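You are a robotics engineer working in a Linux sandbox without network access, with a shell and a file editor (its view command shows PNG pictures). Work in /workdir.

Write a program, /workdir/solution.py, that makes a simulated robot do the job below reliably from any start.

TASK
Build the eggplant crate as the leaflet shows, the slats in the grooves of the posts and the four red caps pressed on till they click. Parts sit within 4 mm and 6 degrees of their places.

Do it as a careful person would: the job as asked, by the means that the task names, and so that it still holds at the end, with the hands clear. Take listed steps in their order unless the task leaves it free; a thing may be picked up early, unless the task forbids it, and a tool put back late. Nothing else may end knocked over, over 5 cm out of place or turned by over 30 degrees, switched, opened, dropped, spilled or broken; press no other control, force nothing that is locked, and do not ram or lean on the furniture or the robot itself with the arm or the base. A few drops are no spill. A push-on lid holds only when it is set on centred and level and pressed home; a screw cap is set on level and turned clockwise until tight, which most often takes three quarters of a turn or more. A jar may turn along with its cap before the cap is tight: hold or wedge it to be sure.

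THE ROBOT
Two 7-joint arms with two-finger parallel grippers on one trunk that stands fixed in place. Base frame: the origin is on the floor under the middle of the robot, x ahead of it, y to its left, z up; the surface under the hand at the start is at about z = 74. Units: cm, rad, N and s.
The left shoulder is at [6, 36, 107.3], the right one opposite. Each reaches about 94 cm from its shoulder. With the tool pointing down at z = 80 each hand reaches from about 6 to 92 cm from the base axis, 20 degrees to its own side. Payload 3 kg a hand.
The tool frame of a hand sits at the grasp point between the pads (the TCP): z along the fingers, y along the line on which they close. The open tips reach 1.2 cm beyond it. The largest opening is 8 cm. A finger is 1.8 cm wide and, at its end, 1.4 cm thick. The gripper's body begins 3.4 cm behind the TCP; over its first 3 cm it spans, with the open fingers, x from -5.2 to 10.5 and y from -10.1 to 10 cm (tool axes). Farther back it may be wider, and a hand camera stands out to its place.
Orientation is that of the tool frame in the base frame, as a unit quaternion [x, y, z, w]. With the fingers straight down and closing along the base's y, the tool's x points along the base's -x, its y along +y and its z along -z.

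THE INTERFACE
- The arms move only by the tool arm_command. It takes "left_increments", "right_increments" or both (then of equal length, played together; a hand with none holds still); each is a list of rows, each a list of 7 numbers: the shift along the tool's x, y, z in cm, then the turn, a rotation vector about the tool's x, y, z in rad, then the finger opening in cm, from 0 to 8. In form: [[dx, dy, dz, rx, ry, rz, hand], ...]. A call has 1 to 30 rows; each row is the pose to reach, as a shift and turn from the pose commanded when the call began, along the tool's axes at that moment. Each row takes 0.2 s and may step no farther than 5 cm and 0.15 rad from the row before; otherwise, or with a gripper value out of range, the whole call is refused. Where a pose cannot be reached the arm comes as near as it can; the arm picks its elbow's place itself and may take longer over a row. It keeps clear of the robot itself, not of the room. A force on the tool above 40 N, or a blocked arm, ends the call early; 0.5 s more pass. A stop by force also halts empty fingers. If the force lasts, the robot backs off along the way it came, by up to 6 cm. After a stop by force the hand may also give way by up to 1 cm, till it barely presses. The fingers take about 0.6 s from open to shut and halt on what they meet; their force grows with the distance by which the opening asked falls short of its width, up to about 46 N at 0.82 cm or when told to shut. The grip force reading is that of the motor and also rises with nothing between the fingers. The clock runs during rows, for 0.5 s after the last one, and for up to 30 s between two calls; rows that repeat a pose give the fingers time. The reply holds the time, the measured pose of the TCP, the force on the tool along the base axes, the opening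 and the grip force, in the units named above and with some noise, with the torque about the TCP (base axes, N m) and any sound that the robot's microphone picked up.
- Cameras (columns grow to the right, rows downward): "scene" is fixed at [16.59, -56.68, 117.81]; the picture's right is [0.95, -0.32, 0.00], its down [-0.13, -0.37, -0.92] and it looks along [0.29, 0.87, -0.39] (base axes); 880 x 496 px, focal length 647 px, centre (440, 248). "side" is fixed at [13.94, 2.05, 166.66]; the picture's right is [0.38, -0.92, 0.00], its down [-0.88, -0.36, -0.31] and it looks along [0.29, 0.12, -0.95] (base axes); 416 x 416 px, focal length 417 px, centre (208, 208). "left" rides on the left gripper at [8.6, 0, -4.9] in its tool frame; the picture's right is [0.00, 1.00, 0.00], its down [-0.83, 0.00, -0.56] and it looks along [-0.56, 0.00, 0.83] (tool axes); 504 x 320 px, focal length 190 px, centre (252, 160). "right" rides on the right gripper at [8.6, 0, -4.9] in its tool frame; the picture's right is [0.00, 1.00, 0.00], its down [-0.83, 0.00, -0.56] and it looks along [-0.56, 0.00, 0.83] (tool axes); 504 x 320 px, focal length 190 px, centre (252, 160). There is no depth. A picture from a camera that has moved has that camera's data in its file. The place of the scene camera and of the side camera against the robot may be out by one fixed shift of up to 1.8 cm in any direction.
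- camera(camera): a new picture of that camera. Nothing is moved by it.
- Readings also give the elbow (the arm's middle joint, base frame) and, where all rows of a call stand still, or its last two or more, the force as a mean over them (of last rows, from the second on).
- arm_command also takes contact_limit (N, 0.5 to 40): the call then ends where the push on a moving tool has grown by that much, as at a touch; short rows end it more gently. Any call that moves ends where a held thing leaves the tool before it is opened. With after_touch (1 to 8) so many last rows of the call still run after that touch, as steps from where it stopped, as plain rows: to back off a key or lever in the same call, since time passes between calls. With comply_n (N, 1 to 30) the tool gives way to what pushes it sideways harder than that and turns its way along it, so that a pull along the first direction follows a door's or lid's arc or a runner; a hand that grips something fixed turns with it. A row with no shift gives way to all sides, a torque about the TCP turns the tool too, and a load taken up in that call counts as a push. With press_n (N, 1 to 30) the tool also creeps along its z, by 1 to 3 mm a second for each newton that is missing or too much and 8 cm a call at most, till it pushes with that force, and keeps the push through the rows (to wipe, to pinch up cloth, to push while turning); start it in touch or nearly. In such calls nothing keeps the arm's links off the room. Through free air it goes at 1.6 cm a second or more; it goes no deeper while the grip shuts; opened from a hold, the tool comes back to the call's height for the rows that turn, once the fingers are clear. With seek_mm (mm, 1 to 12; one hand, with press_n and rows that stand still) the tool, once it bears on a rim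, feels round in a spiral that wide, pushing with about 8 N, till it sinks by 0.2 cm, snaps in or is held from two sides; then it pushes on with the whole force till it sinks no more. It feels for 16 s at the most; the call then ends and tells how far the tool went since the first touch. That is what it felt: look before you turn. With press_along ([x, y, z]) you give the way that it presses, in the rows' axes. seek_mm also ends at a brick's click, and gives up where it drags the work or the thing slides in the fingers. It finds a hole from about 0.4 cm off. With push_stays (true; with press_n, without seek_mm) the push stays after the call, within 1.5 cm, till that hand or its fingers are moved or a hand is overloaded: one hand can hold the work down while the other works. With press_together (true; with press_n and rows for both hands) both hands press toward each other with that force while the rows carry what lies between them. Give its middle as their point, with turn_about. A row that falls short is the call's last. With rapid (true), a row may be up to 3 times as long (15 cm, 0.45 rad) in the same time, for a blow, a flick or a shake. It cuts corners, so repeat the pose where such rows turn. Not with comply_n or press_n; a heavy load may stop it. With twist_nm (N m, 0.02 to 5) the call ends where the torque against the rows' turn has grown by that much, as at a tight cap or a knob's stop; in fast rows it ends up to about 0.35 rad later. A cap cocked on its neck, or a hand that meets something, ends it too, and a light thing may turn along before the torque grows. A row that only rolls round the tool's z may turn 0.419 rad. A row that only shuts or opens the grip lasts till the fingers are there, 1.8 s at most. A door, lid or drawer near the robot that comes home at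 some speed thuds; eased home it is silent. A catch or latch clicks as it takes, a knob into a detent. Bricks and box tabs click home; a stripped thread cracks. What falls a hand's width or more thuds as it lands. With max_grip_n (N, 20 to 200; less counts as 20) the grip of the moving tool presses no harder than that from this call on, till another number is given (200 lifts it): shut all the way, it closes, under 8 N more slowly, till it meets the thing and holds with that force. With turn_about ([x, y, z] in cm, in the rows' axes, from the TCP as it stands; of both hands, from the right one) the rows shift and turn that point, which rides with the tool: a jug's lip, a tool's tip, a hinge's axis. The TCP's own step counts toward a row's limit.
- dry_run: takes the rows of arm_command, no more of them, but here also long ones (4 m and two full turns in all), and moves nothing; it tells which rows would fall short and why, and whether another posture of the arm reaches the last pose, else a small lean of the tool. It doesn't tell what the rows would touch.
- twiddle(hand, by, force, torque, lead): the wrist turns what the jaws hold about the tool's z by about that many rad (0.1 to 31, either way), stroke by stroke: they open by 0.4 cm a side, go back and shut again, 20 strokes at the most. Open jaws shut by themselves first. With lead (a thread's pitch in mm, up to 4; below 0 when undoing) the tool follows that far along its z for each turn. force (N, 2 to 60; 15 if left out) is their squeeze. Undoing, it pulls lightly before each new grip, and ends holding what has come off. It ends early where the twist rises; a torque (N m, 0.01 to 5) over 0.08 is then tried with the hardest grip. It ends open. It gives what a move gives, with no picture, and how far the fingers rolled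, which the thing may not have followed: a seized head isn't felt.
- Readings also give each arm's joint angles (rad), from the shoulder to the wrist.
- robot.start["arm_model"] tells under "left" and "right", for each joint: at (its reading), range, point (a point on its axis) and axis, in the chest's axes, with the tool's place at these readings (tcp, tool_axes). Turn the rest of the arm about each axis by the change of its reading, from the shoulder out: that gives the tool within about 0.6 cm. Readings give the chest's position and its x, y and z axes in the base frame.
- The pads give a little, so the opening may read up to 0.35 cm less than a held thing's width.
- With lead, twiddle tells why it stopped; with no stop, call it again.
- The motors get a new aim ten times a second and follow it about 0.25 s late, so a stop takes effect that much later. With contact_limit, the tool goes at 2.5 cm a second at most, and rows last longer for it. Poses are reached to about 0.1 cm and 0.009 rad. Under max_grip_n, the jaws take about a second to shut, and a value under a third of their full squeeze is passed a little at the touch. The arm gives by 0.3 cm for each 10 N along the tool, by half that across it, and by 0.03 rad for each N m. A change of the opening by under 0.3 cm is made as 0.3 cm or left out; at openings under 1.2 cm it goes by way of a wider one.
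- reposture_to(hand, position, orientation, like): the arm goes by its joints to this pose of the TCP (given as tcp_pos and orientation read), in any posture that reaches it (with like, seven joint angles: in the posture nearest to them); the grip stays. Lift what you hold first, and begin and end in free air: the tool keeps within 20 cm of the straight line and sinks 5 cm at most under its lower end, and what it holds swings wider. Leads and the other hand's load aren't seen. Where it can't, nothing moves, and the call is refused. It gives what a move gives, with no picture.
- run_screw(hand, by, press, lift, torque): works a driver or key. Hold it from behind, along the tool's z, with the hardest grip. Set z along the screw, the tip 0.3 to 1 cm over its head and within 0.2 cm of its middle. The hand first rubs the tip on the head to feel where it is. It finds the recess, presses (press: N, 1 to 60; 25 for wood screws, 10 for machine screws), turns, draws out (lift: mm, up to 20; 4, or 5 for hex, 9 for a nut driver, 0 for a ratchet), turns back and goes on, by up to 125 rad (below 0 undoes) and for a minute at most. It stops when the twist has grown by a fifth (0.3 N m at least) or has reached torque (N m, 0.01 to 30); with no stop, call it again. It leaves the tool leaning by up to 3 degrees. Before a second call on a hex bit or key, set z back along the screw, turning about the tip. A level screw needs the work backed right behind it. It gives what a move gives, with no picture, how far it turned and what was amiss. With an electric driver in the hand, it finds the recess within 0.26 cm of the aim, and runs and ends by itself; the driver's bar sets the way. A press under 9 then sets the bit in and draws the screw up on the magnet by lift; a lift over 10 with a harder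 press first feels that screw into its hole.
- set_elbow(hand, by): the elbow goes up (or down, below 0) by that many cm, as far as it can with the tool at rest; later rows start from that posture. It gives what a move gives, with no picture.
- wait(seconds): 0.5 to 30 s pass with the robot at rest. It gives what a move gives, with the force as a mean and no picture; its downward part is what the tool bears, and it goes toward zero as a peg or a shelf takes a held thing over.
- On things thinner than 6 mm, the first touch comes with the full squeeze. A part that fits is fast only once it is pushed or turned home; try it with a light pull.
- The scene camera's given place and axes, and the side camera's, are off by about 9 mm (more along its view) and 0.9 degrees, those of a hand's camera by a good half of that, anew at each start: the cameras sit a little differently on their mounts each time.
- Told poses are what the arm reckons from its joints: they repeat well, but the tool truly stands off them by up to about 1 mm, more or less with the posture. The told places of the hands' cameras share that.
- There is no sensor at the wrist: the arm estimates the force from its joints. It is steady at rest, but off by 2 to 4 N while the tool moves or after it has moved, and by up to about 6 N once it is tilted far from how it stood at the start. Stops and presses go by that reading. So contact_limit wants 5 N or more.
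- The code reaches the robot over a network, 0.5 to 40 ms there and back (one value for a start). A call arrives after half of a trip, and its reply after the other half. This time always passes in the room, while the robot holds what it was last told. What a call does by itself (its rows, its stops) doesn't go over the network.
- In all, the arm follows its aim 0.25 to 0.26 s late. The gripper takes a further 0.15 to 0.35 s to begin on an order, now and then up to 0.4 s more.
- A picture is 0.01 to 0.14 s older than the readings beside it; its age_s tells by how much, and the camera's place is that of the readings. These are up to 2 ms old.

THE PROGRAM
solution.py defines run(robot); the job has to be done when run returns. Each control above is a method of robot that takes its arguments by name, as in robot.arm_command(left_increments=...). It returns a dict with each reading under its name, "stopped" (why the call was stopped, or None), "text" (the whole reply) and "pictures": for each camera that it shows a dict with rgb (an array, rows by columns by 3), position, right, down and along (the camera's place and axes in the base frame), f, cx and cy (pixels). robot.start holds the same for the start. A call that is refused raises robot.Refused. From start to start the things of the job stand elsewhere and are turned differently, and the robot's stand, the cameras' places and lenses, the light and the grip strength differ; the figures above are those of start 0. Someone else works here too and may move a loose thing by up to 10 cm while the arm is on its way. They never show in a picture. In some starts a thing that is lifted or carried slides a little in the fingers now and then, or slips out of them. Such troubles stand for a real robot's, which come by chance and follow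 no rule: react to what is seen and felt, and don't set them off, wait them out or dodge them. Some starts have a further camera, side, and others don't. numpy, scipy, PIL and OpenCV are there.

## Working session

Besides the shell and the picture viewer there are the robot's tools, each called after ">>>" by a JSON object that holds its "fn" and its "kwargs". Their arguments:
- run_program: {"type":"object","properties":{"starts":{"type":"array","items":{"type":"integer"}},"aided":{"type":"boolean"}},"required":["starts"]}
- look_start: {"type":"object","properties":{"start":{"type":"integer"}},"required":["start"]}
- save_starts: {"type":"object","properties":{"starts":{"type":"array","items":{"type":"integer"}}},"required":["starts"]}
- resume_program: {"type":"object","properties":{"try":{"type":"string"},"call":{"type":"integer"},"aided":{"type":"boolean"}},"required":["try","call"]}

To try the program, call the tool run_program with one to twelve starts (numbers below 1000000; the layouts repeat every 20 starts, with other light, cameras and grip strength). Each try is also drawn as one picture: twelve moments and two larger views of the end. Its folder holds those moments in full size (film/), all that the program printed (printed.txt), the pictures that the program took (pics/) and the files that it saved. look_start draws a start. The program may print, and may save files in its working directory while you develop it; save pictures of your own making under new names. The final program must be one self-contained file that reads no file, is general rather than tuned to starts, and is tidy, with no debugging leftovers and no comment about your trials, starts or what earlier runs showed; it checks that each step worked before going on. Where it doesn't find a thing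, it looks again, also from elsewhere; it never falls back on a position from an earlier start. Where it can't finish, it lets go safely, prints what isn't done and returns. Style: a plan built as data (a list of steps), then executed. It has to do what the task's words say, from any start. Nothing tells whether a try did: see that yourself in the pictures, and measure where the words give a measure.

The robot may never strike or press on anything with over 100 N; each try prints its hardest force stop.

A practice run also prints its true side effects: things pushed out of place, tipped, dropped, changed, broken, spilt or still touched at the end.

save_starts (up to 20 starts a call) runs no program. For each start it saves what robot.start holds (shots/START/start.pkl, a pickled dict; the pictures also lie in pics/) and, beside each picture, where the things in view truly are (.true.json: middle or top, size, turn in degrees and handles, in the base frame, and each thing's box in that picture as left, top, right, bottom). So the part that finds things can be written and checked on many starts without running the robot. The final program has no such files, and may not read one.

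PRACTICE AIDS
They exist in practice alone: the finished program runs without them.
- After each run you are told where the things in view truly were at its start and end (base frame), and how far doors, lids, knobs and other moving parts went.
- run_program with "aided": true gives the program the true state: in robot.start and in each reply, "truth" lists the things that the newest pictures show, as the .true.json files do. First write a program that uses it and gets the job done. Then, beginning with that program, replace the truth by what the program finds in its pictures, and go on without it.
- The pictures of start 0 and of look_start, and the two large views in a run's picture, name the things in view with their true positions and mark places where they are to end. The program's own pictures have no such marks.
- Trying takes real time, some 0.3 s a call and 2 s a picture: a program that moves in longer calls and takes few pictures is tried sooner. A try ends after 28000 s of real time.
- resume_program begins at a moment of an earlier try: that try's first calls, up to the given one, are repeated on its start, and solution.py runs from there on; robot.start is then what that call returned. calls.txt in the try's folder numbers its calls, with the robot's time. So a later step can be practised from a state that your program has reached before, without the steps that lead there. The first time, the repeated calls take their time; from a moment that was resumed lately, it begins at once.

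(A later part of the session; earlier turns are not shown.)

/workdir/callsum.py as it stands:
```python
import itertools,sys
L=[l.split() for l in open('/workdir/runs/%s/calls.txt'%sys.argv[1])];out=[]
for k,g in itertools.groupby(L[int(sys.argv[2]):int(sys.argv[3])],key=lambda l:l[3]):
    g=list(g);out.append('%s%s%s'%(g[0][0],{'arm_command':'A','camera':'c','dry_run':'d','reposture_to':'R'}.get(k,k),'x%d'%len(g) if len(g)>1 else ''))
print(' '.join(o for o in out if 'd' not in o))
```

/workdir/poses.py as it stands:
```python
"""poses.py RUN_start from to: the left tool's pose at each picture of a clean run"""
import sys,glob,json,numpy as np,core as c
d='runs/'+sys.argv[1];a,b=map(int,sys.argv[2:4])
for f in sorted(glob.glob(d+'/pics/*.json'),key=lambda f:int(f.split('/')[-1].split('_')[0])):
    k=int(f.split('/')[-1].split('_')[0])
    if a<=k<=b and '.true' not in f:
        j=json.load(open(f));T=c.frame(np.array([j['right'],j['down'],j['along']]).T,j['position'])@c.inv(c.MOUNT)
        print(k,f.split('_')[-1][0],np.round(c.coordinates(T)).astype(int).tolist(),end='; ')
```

```bash
cd /workdir && cat rawtile.py | head -40; grep -n "clicked" -B6 -A6 parts/e_arm.py | head -90; cat hooks.py | head -120
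```

```text
"""rawtile.py RUN calls [crop] [zoom] [cols]: tiles a clean run's own pictures by call number"""
import sys,glob,os,cv2,numpy as np
d=glob.glob('runs/'+sys.argv[1]+'*')[0]
calls=[int(l.split()[0]) for l in open(d+'/calls.txt') if l.split() and l.split()[-1]=='camera']
files=sorted((f for f in glob.glob(d+'/pics/*.png') if not os.path.basename(f).startswith('000_')),key=lambda f:int(os.path.basename(f).split('_')[0]))
F=dict(zip(calls,files[-len(calls):]));ims=[]
crop=eval(sys.argv[3]) if len(sys.argv)>3 else None;z=float(sys.argv[4]) if len(sys.argv)>4 else 1.3;cols=int(sys.argv[5]) if len(sys.argv)>5 else 2
for k in map(int,sys.argv[2].split(',')):
    im=cv2.imread(F[k])
    if crop: im=im[crop[1]:crop[3],crop[0]:crop[2]]
    im=cv2.resize(im,None,fx=z,fy=z,interpolation=cv2.INTER_CUBIC);cv2.putText(im,str(k),(5,20),0,0.7,(0,255,255),2);ims.append(im)
ims+=[ims[0]*0]*(-len(ims)%cols)
cv2.imwrite('v/a.png',np.vstack([np.hstack(ims[k:k+cols]) for k in range(0,len(ims),cols)]))
234-
235-    @property
236-    def hand(self):
237-        return Thing('hand', self.pose, hand_shape(round(self.width, 1)))
238-
239-    @property
240:    def clicked(self):
241-        return 'snap' in self.heard or 'click' in self.heard
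242-
243-    @property
244-    def downward(self):
245-        return (-self.aim[2, :3]).tolist()
246-
# ---- development hooks
import pickle, time, traceback, io, zlib
LOG=open('log.txt','w')
def say(*a):
    print(*a,file=LOG,flush=True)
def P(T): 
    import warnings
    with warnings.catch_warnings():
        warnings.simplefilter('ignore');a=Rotation.from_matrix(T[:3,:3]).as_euler('ZYX',degrees=True)
    return '(%.2f %.2f %.2f|%.1f %.1f %.1f)'%(*T[:3,3],*a)
def D(T):
    d=untwist(T);return '[%.2f %.2f %.2f|%.1f %.1f %.1f]'%(*d[:3],*np.degrees(d[3:]))
class Recorder:
    def __init__(s,robot): s.robot=robot;s.start=robot.start;s.tape=[];s.Refused=getattr(robot,'Refused',Exception)
    def __getattr__(s,name):
        def call(**kw):
            drop=name=='arm_command' and ARMED[0] is not None and 'left_increments' in kw
            if drop:
                rows=kw['left_increments'];k=min(ARMED[0],len(rows)-3);ARMED[0]=None;rows=[list(x) for x in rows[:k+3]]
                for x in rows[k:]: x[6]=JOB[0].left.width+0.45
                kw=dict(kw,left_increments=rows)
            r=getattr(s.robot,name)(**kw)
            if drop: r=dict(r,text=r['text']+'\nINJECTED: the held thing left the tool',left_grip_width=r['left_grip_width'])
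            s.tape.append((name,kw,r));return r
        return call
REC=[None];ARMED=[None];DROPS=dict(p={},most=0,salt=0);RNG=[None]
_follow=Arm.follow
def follow(self,poses,opening):
    if self.load and self.side=='left' and DROPS['most']>0 and len(poses)>10 and not JOB[0].__dict__.get('tidying') and RNG[0].random()<DROPS['p'].get(self.load.kind,0):
        DROPS['most']-=1;ARMED[0]=1+int(RNG[0].exponential(3.5)) if RNG[0].random()<0.85 else int(RNG[0].random()*len(poses));say('NOTE drop',self.load.kind,'row',ARMED[0],'of',len(poses))
    return _follow(self,poses,opening)
Arm.follow=follow
_move=Arm.move
def move(self,poses,opening=None,**kw):
    ok=_move(self,poses,opening,**kw);r=self.reply;s=self.side
    extra=[l for l in r['text'].split('\n') if not l.startswith(('left_','right_','chest','clock','left joints','right joints','hardest','stops so','truth'))]
    say('  #%d %s'%(len(REC[0].tape),s[0]),P(frame(self.pose[:3,:3]@DOWN,self.pose[:3,3])),'err',np.round(self.pose[:3,3]-poses[-1][:3,3],2).tolist(),'w',self.width,'F',r.get(s+'_mean force',r[s+'_ft_force']),'ey %.0f'%r[s+'_elbow'][1],kw or '',' | '.join(extra)[:400])
    return ok
Arm.move=move
_swing=Arm.swing
def swing(self,tool,postures):
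    j=self.joints
    try: _swing(self,tool,postures)
    finally: say('  #%d swing'%len(REC[0].tape),self.side,len(postures),j[:3].round(1).tolist(),'->',self.joints[:3].round(1).tolist(),'ey %.0f'%self.elbow[1],'NOTE leant'*('leant' in self.reply['text']))
Arm.swing=swing
_fit=fit
def fit(views,groups,scenery,reaches=(4,3,2,2),lens=None,far=0):
    _fit(views,groups,scenery,reaches,lens,far)
    if QUIET[0]: return
    for g in groups:
        say('     fit #%d'%len(REC[0].tape),g.things[0].kind,len(g.things),'v%d'%len(views),P(g.things[0].pose),'d',D(inv(g.origin)@g.pivot),'sup %.2f %.0f'%support(views,g.things,scenery),'lens '+D(lens.error) if lens else '')
QUIET=[False]
_best=Job.best_of
def best_of(self,views,thing,poses,*a,**k):
    QUIET[0]=True;r=_best(self,views,thing,poses,*a,**k);QUIET[0]=False
    say('     best',thing[0].kind,P(thing[0].pose),'d',D(inv(poses[0])@thing[0].pose),'%.2f'%r);return r
Job.best_of=best_of
_choose=Job.choose
def choose(self,parts,seats,any_grip=False):
    t=time.time();r=_choose(self,parts,seats,any_grip);self.tidying=any_grip
    if r[1] is None: say('   NOTE choose: none' if any_grip else '   choose: none',[(p.kind,P(p.pose)) for p in parts if any_grip]);return r
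    g=r[2];say('   NOTE'*any_grip+'   choose %.1f'%r[0],r.seat.name,'w%.1f'%g.width,'rough'*int(not g.firm),'shallow'*int(g.shallow),r[1].kind,P(r[1].pose),'at',np.round(coordinates(r[1].pose@g.approach),0).astype(int).tolist(),'put',np.round(coordinates(self.seat_pose(r.seat)@r.twirl@g.tool),0).astype(int).tolist(),'open',g.opening,'%.1fs'%(time.time()-t));return r
Job.choose=choose
def wrap_step(name):
    f=getattr(Job,name)
    def g(self,*a,**k):
        if name=='survey' and self.surveyed or name=='fit_part' and a[0].name in self.seated: return f(self,*a,**k)
        say('==',name,*[getattr(x,'name',getattr(x,'kind','')) for x in a],'#%d'%len(REC[0].tape),'t %.0f'%(time.time()-T0));JOB[0]=self
        n=[i for i,s in enumerate(PLAN0) if s[0]==name and s==(name,*a)]
        if n and n[0] not in STEP: STEP.append(n[0]);dump_state(self,('/tmp/' if type(REC[0].robot).__name__=='Fake' else '')+'state_%02d_call%d.pkl'%(n[0],len(REC[0].tape)+CALL0))
        try:
            r=f(self,*a,**k)
            if name=='take_stock':
                dump_state(self,'stock_call%d.pkl'%(len(REC[0].tape)+CALL0));say('   NOTE stock: missing',self.missing(),'astray',[(p.kind,p.middle.round(1).tolist(),round(lean_of(p.pose))) for p in self.parts if self.astray(p)])
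            return r
        except Trouble as e: say('!! Trouble in',name,e);raise
    setattr(Job,name,g)
STEP=[];CALL0=0;RESUME=None;REREAD=False
class PK(pickle.Pickler):
    def persistent_id(s,o):
        if isinstance(o,type) and o.__name__ in ('Thing','Arm','Lens','Chain','Job','Seat','Group','Vice'): return ('c',o.__name__)
        if isinstance(o,Shape): return ('s',[k for k in SHAPES if SHAPES[k] is o][0])
        if isinstance(o,Recorder): return ('r',0)
        if isinstance(o,View): return ('n',0)
class UP_(pickle.Unpickler):
    def persistent_load(s,p): return globals()[p[1]] if p[0]=='c' else SHAPES[p[1]] if p[0]=='s' else REC[0] if p[0]=='r' else None
def dump_state(job,name):
    with open(name,'wb') as f: PK(f).dump(job)
def load_state(name):
    with open(name,'rb') as f: return UP_(f).load()
NAMES={'floor':'crate floor','post':'corner post','cap':'corner cap'}
_look=Arm.look
def look(self):
    v=_look(self);r=REC[0].tape[-1][2];j=JOB[0];tr=r.get('truth') if isinstance(r,dict) else None
    if j:
        T=j.things();SNAPS[len(REC[0].tape)]=dict(side=self.side,lens=self.lens.error.copy(),width=self.width,hold=j.left.hold.copy(),load=T.index(j.left.load) if j.left.load else None,other=(self.other.pose,self.other.width),things=[(t.kind,t.pose.copy()) for t in T],wall=j.wall)
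    if tr and j and any(t.kind=='cap' for t in j.parts):
        out=[]
        for t in (tr['things'] if isinstance(tr,dict) else tr):
            c=[x for x in j.things() if NAMES.get(x.kind,x.kind)==t['name']]
            if not c: continue
            x=min(c,key=lambda x:np.linalg.norm(x.middle-t['centre']));d=np.array(t['centre'])-x.middle
            if x is j.left.load and self is j.left: out.append('LOAD d%s tilt %s/%.1f'%(np.round(d@v.tool[:3,:3],2).tolist(),t['tilt'],lean_of(x.pose)))
            elif np.linalg.norm(d)>0.45 and x not in (j.left.load,j.right.load) and all(np.linalg.norm(np.subtract(t['centre'],o))>0.5 for o in TOLD): TOLD.append(t['centre']);out.append('OFF %s %s d%s tilt %s'%(t['name'],t['centre'],d.round(1).tolist(),t['tilt']))
        if out: say('     truth #%d'%len(REC[0].tape),'; '.join(out))
    return v
Arm.look=look
SNAPS={};TOLD=[];PLAN0=list(PLAN);NEW={};JOB=[None];T0=time.time()
for n in {s[0] for s in PLAN}|{'take_stock','drag','unbuild','shift_rack','pull_away','shift_divider','slide','recover','hand_over'}: wrap_step(n)
_run=run
def run(robot):
    REC[0]=rec=Recorder(robot);RNG[0]=np.random.default_rng((int(np.sum(robot.start['pictures']['left']['rgb'][::7,::7])) if (robot.start.get('pictures') or {}).get('left') else 0)+DROPS['salt'])
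    if RESUME:
        import base64
        job=UP_(io.BytesIO(zlib.decompress(base64.b64decode(RESUME[1])))).load()
        job.left.chain.wall=job.right.chain.wall=job.wall;Lens.cast=0.0
        for a in (job.left,job.right): a.came_from=a.__dict__.get('came_from',a.pose)
        job.homes=job.homes or {job.fixtures[k]:job.fixtures[k].pose for k in('long rack','short rack')}
        if REREAD:
            for a in (job.left,job.right): a.load=None;a.read(robot.start);a.aim=a.came_from=a.pose;a.opening=min(a.width,8);a.trail=[]
```

```bash
cd /workdir && python rawtile.py 047_start173 342,343,329,330 2>&1 | tail -3; python poses.py 047_start173 378 392 | head -20
```

```text
383 l [59, 36, 89, -92, 10, 0]; 384 r [65, 18, 99, 110, 33, 12]; 
```

```bash
cd /workdir && python rawtile.py 047_start173 342,343 "(130,40,400,300)" 2.6 2
```

```text
(no output)
```

View /workdir/v/a.png

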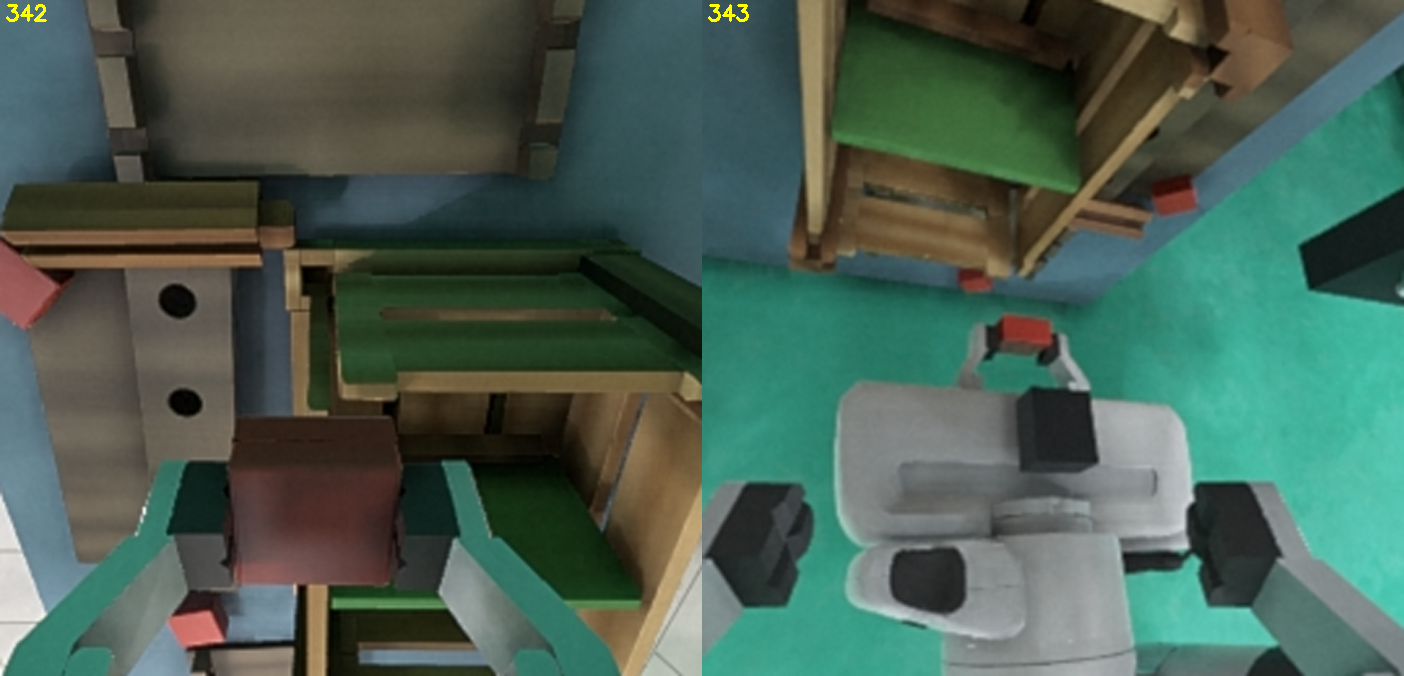

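```bash
cd /workdir && sed -n 195,330p parts/e_arm.py; sed -n 120,150p hooks.py; cat build.py
```

```text
            for _ in range(26):
                now = self.reach(now + 0.15 * way, tool)
                _, elbow, slopes = self.stand(now)
                free = np.linalg.svd(slopes)[2][-1]
                way = free * np.sign(free @ way)
                if (np.clip(now, self.low, self.high) != now).any() or self.elbow_room(now) < least or len(postures) > 7:
                    break
                if np.linalg.norm(elbow - mark) > 3.5:
                    mark, postures = elbow, postures + [now]
                    ways += [postures] * (len(postures) in (1, 2, 4, 6, 8))
        yield from sorted(ways, key=len)


Route = namedtuple('Route', 'lift swing poses')


class Arm:
    UPPER_ARM, FOREARM, WRIST_DROP, WRIST_OFFSET = 32.66, 39.28, 20.7, 8.8

    def __init__(self, robot, side, wall):
        self.robot, self.side, self.sign = robot, side, 1 if side == 'left' else -1
        self.chain, self.lens = Chain(robot.start, side, wall), Lens()
        self.load, self.hold, self.other = None, np.eye(4), None
        self.read(robot.start)
        self.aim, self.opening, self.heard = self.pose, min(self.width, 8.0), ''
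        self.trail, self.came_from = [], self.pose

    def read(self, reply):
        self.reply, self.width = reply, reply[self.side + '_grip_width']
        self.elbow, self.joints = np.array(reply[self.side + '_elbow']), np.array(reply[self.side + '_joint angles'])
        self.pose = frame(Rotation.from_quat(reply[self.side + '_orientation']).as_matrix(), reply[self.side + '_tcp_pos'])
        self.carry()
        if self.load and ('left the tool' in reply['text'] or self.width < 0.3):
            lost, self.load, self.aim = self.load, None, self.pose
            raise Trouble(f'the {lost.kind} slipped out of the fingers')

    def carry(self):
        if self.load:
            self.load.pose = self.pose @ self.hold

    @property
    def hand(self):
        return Thing('hand', self.pose, hand_shape(round(self.width, 1)))

    @property
    def clicked(self):
        return 'snap' in self.heard or 'click' in self.heard

    @property
    def downward(self):
        return (-self.aim[2, :3]).tolist()

    def look(self):
        view = View(self.robot.camera(camera=self.side)['pictures'][self.side], self.lens, self.width, self.other.hand)
        self.pose = view.tool
        self.carry()
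        return view

    def ease(self, T):
        """A quick guess at how well the arm gets to this pose with its elbow up: 1 with ease, 0 at its limit."""
        z = T[:3, 2]
        hub = T[:3, 3] - self.WRIST_DROP * z - self.chain.points[0]
        forearm = hub * (1, 1, 0)
        for _ in range(3):
            outward = unit(forearm - (forearm @ z) * z)
            wrist = hub - self.WRIST_OFFSET * outward
            reach, way = np.linalg.norm(wrist), unit(wrist)
            dip = np.arccos(np.clip((reach ** 2 + self.FOREARM ** 2 - self.UPPER_ARM ** 2) / (2 * reach * self.FOREARM), -1, 1)) + 0.21
            forearm = way * np.cos(dip) - unit(UP - way[2] * way) * np.sin(dip)
        low, high = self.chain.low[6], self.chain.high[6]
        roll = self.sign * np.arctan2(-outward @ T[:3, 1], -outward @ T[:3, 0])
        spare = (high - low) / 2 - abs((roll - (low + high) / 2 + np.pi) % (2 * np.pi) - np.pi)
        forearm_turn = np.arccos(np.clip(unit(np.cross(UP, way)) @ unit(np.cross(forearm, z)), -1, 1))
        to_other_base = np.linalg.norm((hub + self.chain.points[0] - self.other.chain.points[0])[:2])
        return min((reach - 22.0) / 4, (70.5 - reach) / 4, (np.arccos(forearm @ z) - 0.2) / 0.3, (spare - 0.2) / 0.5,
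                   (self.chain.high[4] - forearm_turn) / 0.3, (to_other_base - 22.0) / 4, 1.0)

    def rows(self, poses):
        """The poses as the robot takes them; a turn that passes half a circle goes on growing."""
        rows = np.array([untwist(inv(self.aim) @ T) for T in poses])
        for before, row in zip(rows[:, 3:], rows[1:, 3:]):
            if np.linalg.norm(row - before) > np.pi:
                row -= 2 * np.pi * unit(row)
        return {self.side + '_increments': [[*row, float(self.opening)] for row in rows.tolist()]}

    def allows(self, poses):
        """Whether the robot itself sees nothing against these poses."""
        return 'every row is in reach' in self.robot.dry_run(**self.rows(poses[::-1 - len(poses) // 30][::-1]))['text']

    def move(self, poses, opening=None, **options):
        """Goes through the poses. False if the arm stopped short."""
        self.opening, self.heard = self.opening if opening is None else opening, ''
        poses = list(poses) + [poses[-1]] * 2
        while poses:
            count = 28 if len(poses) > 30 else 30
            wanted, poses = poses[:count], poses[count:]
            batch = self.chain.clear_of_wall(self.joints, wanted) or [self.aim]
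            self.read(self.robot.arm_command(**self.rows(batch), **options))
            self.trail += [self.aim] + batch[:np.argmin([sum(apart(T, self.pose)) for T in batch])]
            self.heard += ' '.join(text for text in self.reply['text'].splitlines() if text.startswith('heard'))
            distance, angle = apart(batch[-1], self.pose)
            short = self.reply['stopped'] or 'out of reach' in self.reply['text'] or len(batch) < len(wanted)
            self.aim = self.pose if short or (not poses and (distance > 0.3 or angle > 1.0)) else batch[-1]
            if short:
                return False
        return True

    def go(self, goal, step=4.0, **options):
        return self.move(line(self.aim, goal, step), **options)

    def retrace(self):
        """Goes back, with open fingers, to where its trail began, unless it holds something."""
        if self.load:
            return
        stops = [self.aim] + self.trail[::-1]
        poses = [T for a, b in zip(stops, stops[1:]) if sum(apart(a, b)) > 0.01 for T in line(a, b, 4.5)]
        arrived = not poses or self.move(poses, 8)
        self.trail = [] if arrived else stops[:np.argmin([sum(apart(T, self.pose)) for T in stops]):-1]
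        if not arrived:
            raise Trouble(f'the {self.side} hand stopped on its way back')

    def swing(self, tool, postures):
        """Swings the elbow through the postures, as far as the robot will, with the tool at rest."""
        position, orientation = tool[:3, 3].tolist(), Rotation.from_matrix(tool[:3, :3]).as_quat().tolist()
        with suppress(self.robot.Refused):
            for joints in postures:
                self.read(self.robot.reposture_to(hand=self.side, position=position, orientation=orientation, like=joints.tolist()))
                self.aim = self.pose
                if self.reply['stopped']:
                    raise Trouble(f'the {self.side} elbow stopped on its way')

    def unwind(self):
        """Swings the upper arm upright, and takes the twist out of it."""
        erect = min(([self.joints, *swing][-1] for swing in self.chain.swings(self.joints)), key=lambda joints: abs(joints[1]))
        *_, usual = self.chain.postures(np.r_[erect[0] + erect[2], 0, 0, erect[3:]], [self.aim] * 4)
        self.swing(self.aim, [usual] if erect is self.joints else [erect, usual])
            for a in (job.left,job.right): a.load=None;a.read(robot.start);a.aim=a.came_from=a.pose;a.opening=min(a.width,8);a.trail=[]
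            job.right.trail=[PARKED];job.unsure=True
        def init(self,robot):
            self.__dict__.update({**dict(unsure=False,edge=44,asides=itertools.cycle((0,-1,1)),surveyed=True,level=TABLE),**job.__dict__})
        Job.__init__=init
    try: _run(rec)
    except Exception as e:
        say(traceback.format_exc());print('FAILED',repr(e)[:200])
    finally:
        if type(robot).__name__!='Fake':
            def lean(r): return {**r,'pictures':{c:{k:v for k,v in p.items() if k!='rgb'} for c,p in r['pictures'].items()}} if isinstance(r,dict) and r.get('pictures') else r
            with open('tape.pkl','wb') as f: pickle.dump((lean(robot.start),[(n,k,lean(r)) for n,k,r in rec.tape]),f)
            with open('snaps.pkl','wb') as f: pickle.dump(SNAPS,f)
        print('time %.0f'%(time.time()-T0))
import sys,glob
src=''.join(open(f).read() for f in sorted(glob.glob('parts/[a-y]_*.py')))
open('core.py','w').write(src)
for extra in sys.argv[1:]:
    if extra.endswith('.pkl'):
        import zlib,base64,re
        k,c=0,int(re.findall(r'call(\d+)',extra)[0])
        src+='\nRESUME=(%d,%r);CALL0=%d\n'%(k,base64.b64encode(zlib.compress(open(extra,'rb').read())),c)
    elif '=' in extra: src+='\n'+extra+'\n'
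    else: src+='\n\n'+open(extra).read()
open('solution.py','w').write(src)
```

```bash
cd /workdir && python callsum.py 047_start173 1 345 | cut -c1-2500 | head -30; python poses.py 047_start173 0 385 | cut -c1-6000
```

```text
2A 3c 4A 5c 7A 8c 10A 11c 13A 14c 16A 17c 19A 20c 22A 23c 25A 26c 28A 29c 31A 33A 34c 36A 37c 39A 40R 42A 43c 44Ax2 47A 48c 49Ax3 53A 55A 56cx2 58Ax4 62cx2 64A 66A 67c 68Ax3 72A 74A 75cx2 77Ax4 81cx2 83A 85A 86c 87Ax3 91A 93A 94Rx2 97A 98cx2 100Ax4 104cx2 106A 108A 109c 110Ax3 114A 116A 117cx2 119Ax4 123cx2 125A 127Ax2 129c 130Ax3 134Ax2 136Rx2 139A 140cx2 142Ax3 145cx2 147A 149A 150cx2 152Ax5 157cx2 160A 161c 162Ax3 166A 168A 169cx2 171Ax5 176cx2 178A 180A 181c 182Ax3 186Ax2 189A 190cx2 192Ax5 197cx2 199A 201A 202c 203Ax3 207A 209A 210R 212A 213cx2 215Ax5 220cx2 222A 224A 225c 226Ax3 230A 232A 233cx2 235Ax5 240cx2 242A 244A 245c 246Ax3 250A 252A 253cx2 255Ax5 260cx2 262A 264A 265c 266Ax5 271c 273A 274c 275Ax3 279Ax2 282A 283cx2 285Ax5 290cx2 292A 294A 295c 296Ax3 300A 302A 303cx2 305Ax5 310cx2 312A 314A 315c 316Ax3 320A 322A 323cx2 325Ax4 329cx2 331A 333A 334c 335Ax3 339A 341A 342cx2 344Ax2
0 l [53, 41, 107, 0, 0, 0]; 0 s [20, -69, 123, -112, 94, -38]; 0 s [78, 3, 156, -47, 38, 36]; 0 r [55, 0, 101, 0, 0, 0]; 4 l [44, 18, 110, 0, 0, 20]; 6 l [60, 18, 110, 0, 0, 15]; 10 l [61, 25, 87, 0, 0, 0]; 14 l [66, 27, 88, 70, -23, 8]; 18 l [65, 29, 87, -90, 0, 0]; 21 l [68, 28, 87, -135, 0, 0]; 25 l [68, 23, 87, -45, 21, 21]; 28 l [59, 47, 90, -20, 5, 14]; 32 l [54, 1, 90, -20, 5, 14]; 35 l [51, 27, 90, -20, 5, 14]; 42 r [50, 0, 89, 0, 0, 0]; 46 r [55, 1, 90, 130, -15, -13]; 53 r [52, -9, 87, 70, 19, -7]; 60 l [52, 24, 89, -94, 10, -1]; 70 l [60, 35, 88, -91, 10, 0]; 71 r [66, 17, 94, 110, 33, 12]; 77 l [59, 35, 90, -92, 10, 0]; 78 r [66, 17, 94, 110, 33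, 12]; 83 l [51, 19, 89, -4, 0, 5]; 92 l [72, 35, 88, -1, 0, 5]; 93 r [69, 19, 93, 80, 35, -6]; 99 l [72, 35, 90, -1, 1, 5]; 100 r [69, 19, 93, 80, 35, -6]; 105 l [52, 30, 89, -94, 10, -1]; 118 l [59, 16, 88, -91, 10, 0]; 119 r [38, 8, 95, 20, 12, -33]; 125 l [59, 16, 90, -92, 10, 0]; 126 r [38, 8, 95, 20, 12, -33]; 131 l [53, 35, 89, -4, 0, 5]; 140 l [71, 16, 88, 178, 0, -5]; 141 r [69, -1, 93, 80, 34, -6]; 147 l [71, 16, 90, 179, 0, -5]; 148 r [69, 0, 93, 80, 34, -6]; 153 l [60, 52, 83, 0, 0, 15]; 166 l [59, 26, 91, -92, 15, 0]; 167 r [66, 8, 100, 110, 33, 12]; 171 l [59, 26, 94, -91, 12, 0]; 172 r [66, 8, 100, 110, 33, 12]; 177 l [59, 25, 92, -91, 29, 0]; 178 r [42, -42, 106, 50, 8, -6]; 185 l [59, 26, 89, -91, 28, 0]; 186 r [42, -42, 106, 50, 8, -6]; 189 l [59, 49, 83, 0, 1, 10]; 198 l [71, 26, 91, -91, 11, 0]; 199 r [61, 10, 100, 60, 30, -18]; 206 l [71, 26, 86, -91, 10, 0]; 207 r [61, 10, 100, 60, 30, -18]; 211 l [53, 7, 83, 4, 0, 5]; 221 l [63, 36, 91, -1, 1, 5]; 222 r [62, 20, 99, 80, 35, -6]; 229 l [63, 36, 85, -1, 1, 5]; 230 r [62, 20, 99, 80, 35, -6]; 234 l [56, 4, 83, -177, -5, 5]; 246 l [65, 17, 91, 179, 0, 5]; 247 r [62, 1, 99, 80, 34, -6]; 253 l [66, 17, 85, 179, 0, 5]; 254 r [62, 1, 99, 80, 34, -6]; 259 l [61, 42, 83, 0, 1, 15]; 267 l [59, 29, 91, 89, -15, 1]; 268 r [39, 15, 102, 30, 18, -30]; 275 l [59, 29, 90, 88, -15, 1]; 276 r [39, 15, 102, 30, 18, -30]; 280 l [63, 45, 83, 0, 1, 5]; 289 l [71, 22, 91, -91, 5, 0]; 290 r [60, 6, 102, 60, 30, -17]; 296 l [71, 22, 89, -91, 5, 0]; 297 r [60, 6, 102, 60, 30, -17]; 302 l [56, -7, 87, 3, 0, 5]; 308 l [51, -7, 88, 3, 0, 5]; 311 l [58, 1, 83, 2, -5, 15]; 321 l [67, 36, 91, -1, 1, 15]; 322 r [62, 20, 99, 80, 35, -6]; 328 l [68, 36, 90, -1, 1, 15]; 329 r [62, 20, 99, 80, 35, -6]; 333 l [58, -3, 83, 3, -1, 20]; 342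 l [66, 17, 91, -1, 0, 20]; 343 r [60, 4, 98, 70, 33, -12]; 349 l [66, 17, 90, -1, 0, 20]; 350 r [60, 4, 98, 70, 33, -12]; 355 l [51, -7, 87, 3, 0, 6]; 363 l [65, 26, 95, -1, 0, 5]; 364 r [62, 10, 101, 80, 34, -6]; 369 l [65, 26, 89, -1, 0, 5]; 370 r [62, 10, 101, 80, 34, -6]; 375 l [66, 6, 81, -68, 9, 4]; 383 l [59, 36, 89, -92, 10, 0]; 384 r [65, 18, 99, 110, 33, 12]; 
```

```bash
cd /workdir && python rawtile.py 047_start173 81,157,168,169,176,177,180,197,220,221,260,261 None 0.9 3 2>&1 | tail -1;  python rawtile.py 047_start173 62,140,145,150,157,158,161,169,176,213,220,221 None 0.9 3
```

```text
KeyError: 168
```

View /workdir/v/a.png

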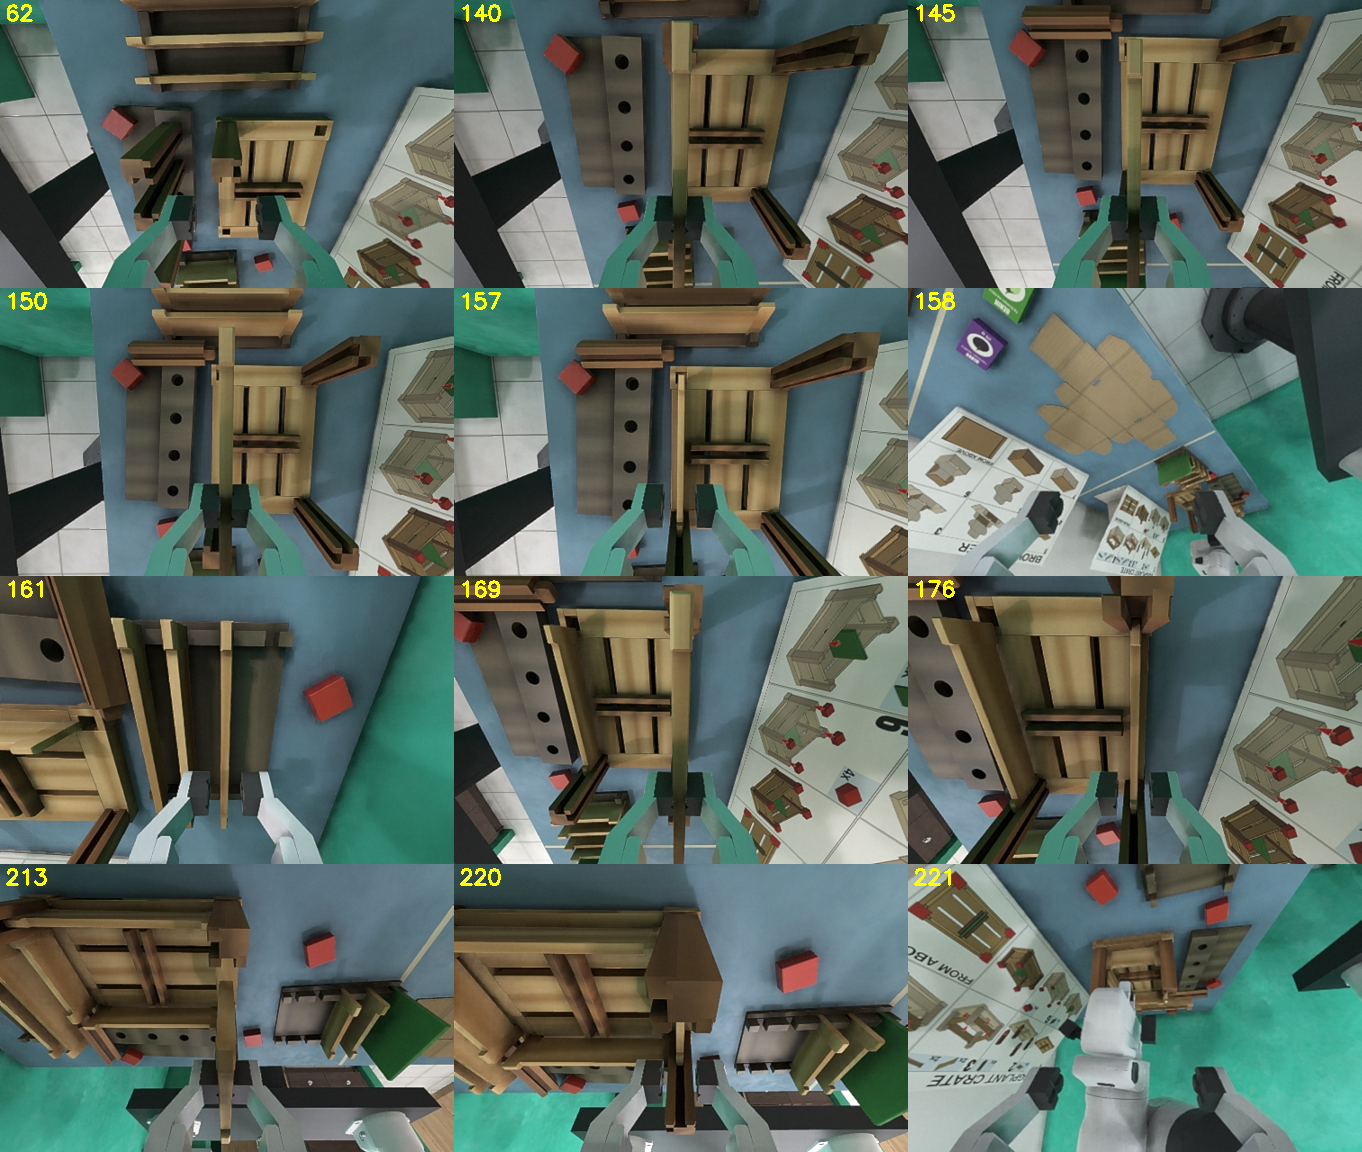

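```bash
cd /workdir && python rawtile.py 047_start173 140,141,145,146 None 1.4 2; sed -n 140,146p runs/047_start173/calls.txt
```

```text
140 307.9 s camera
141 308.1 s camera
142 310.2 s arm_command
143 316.4 s arm_command
144 320.6 s arm_command
145 320.6 s camera
146 320.6 s camera
```

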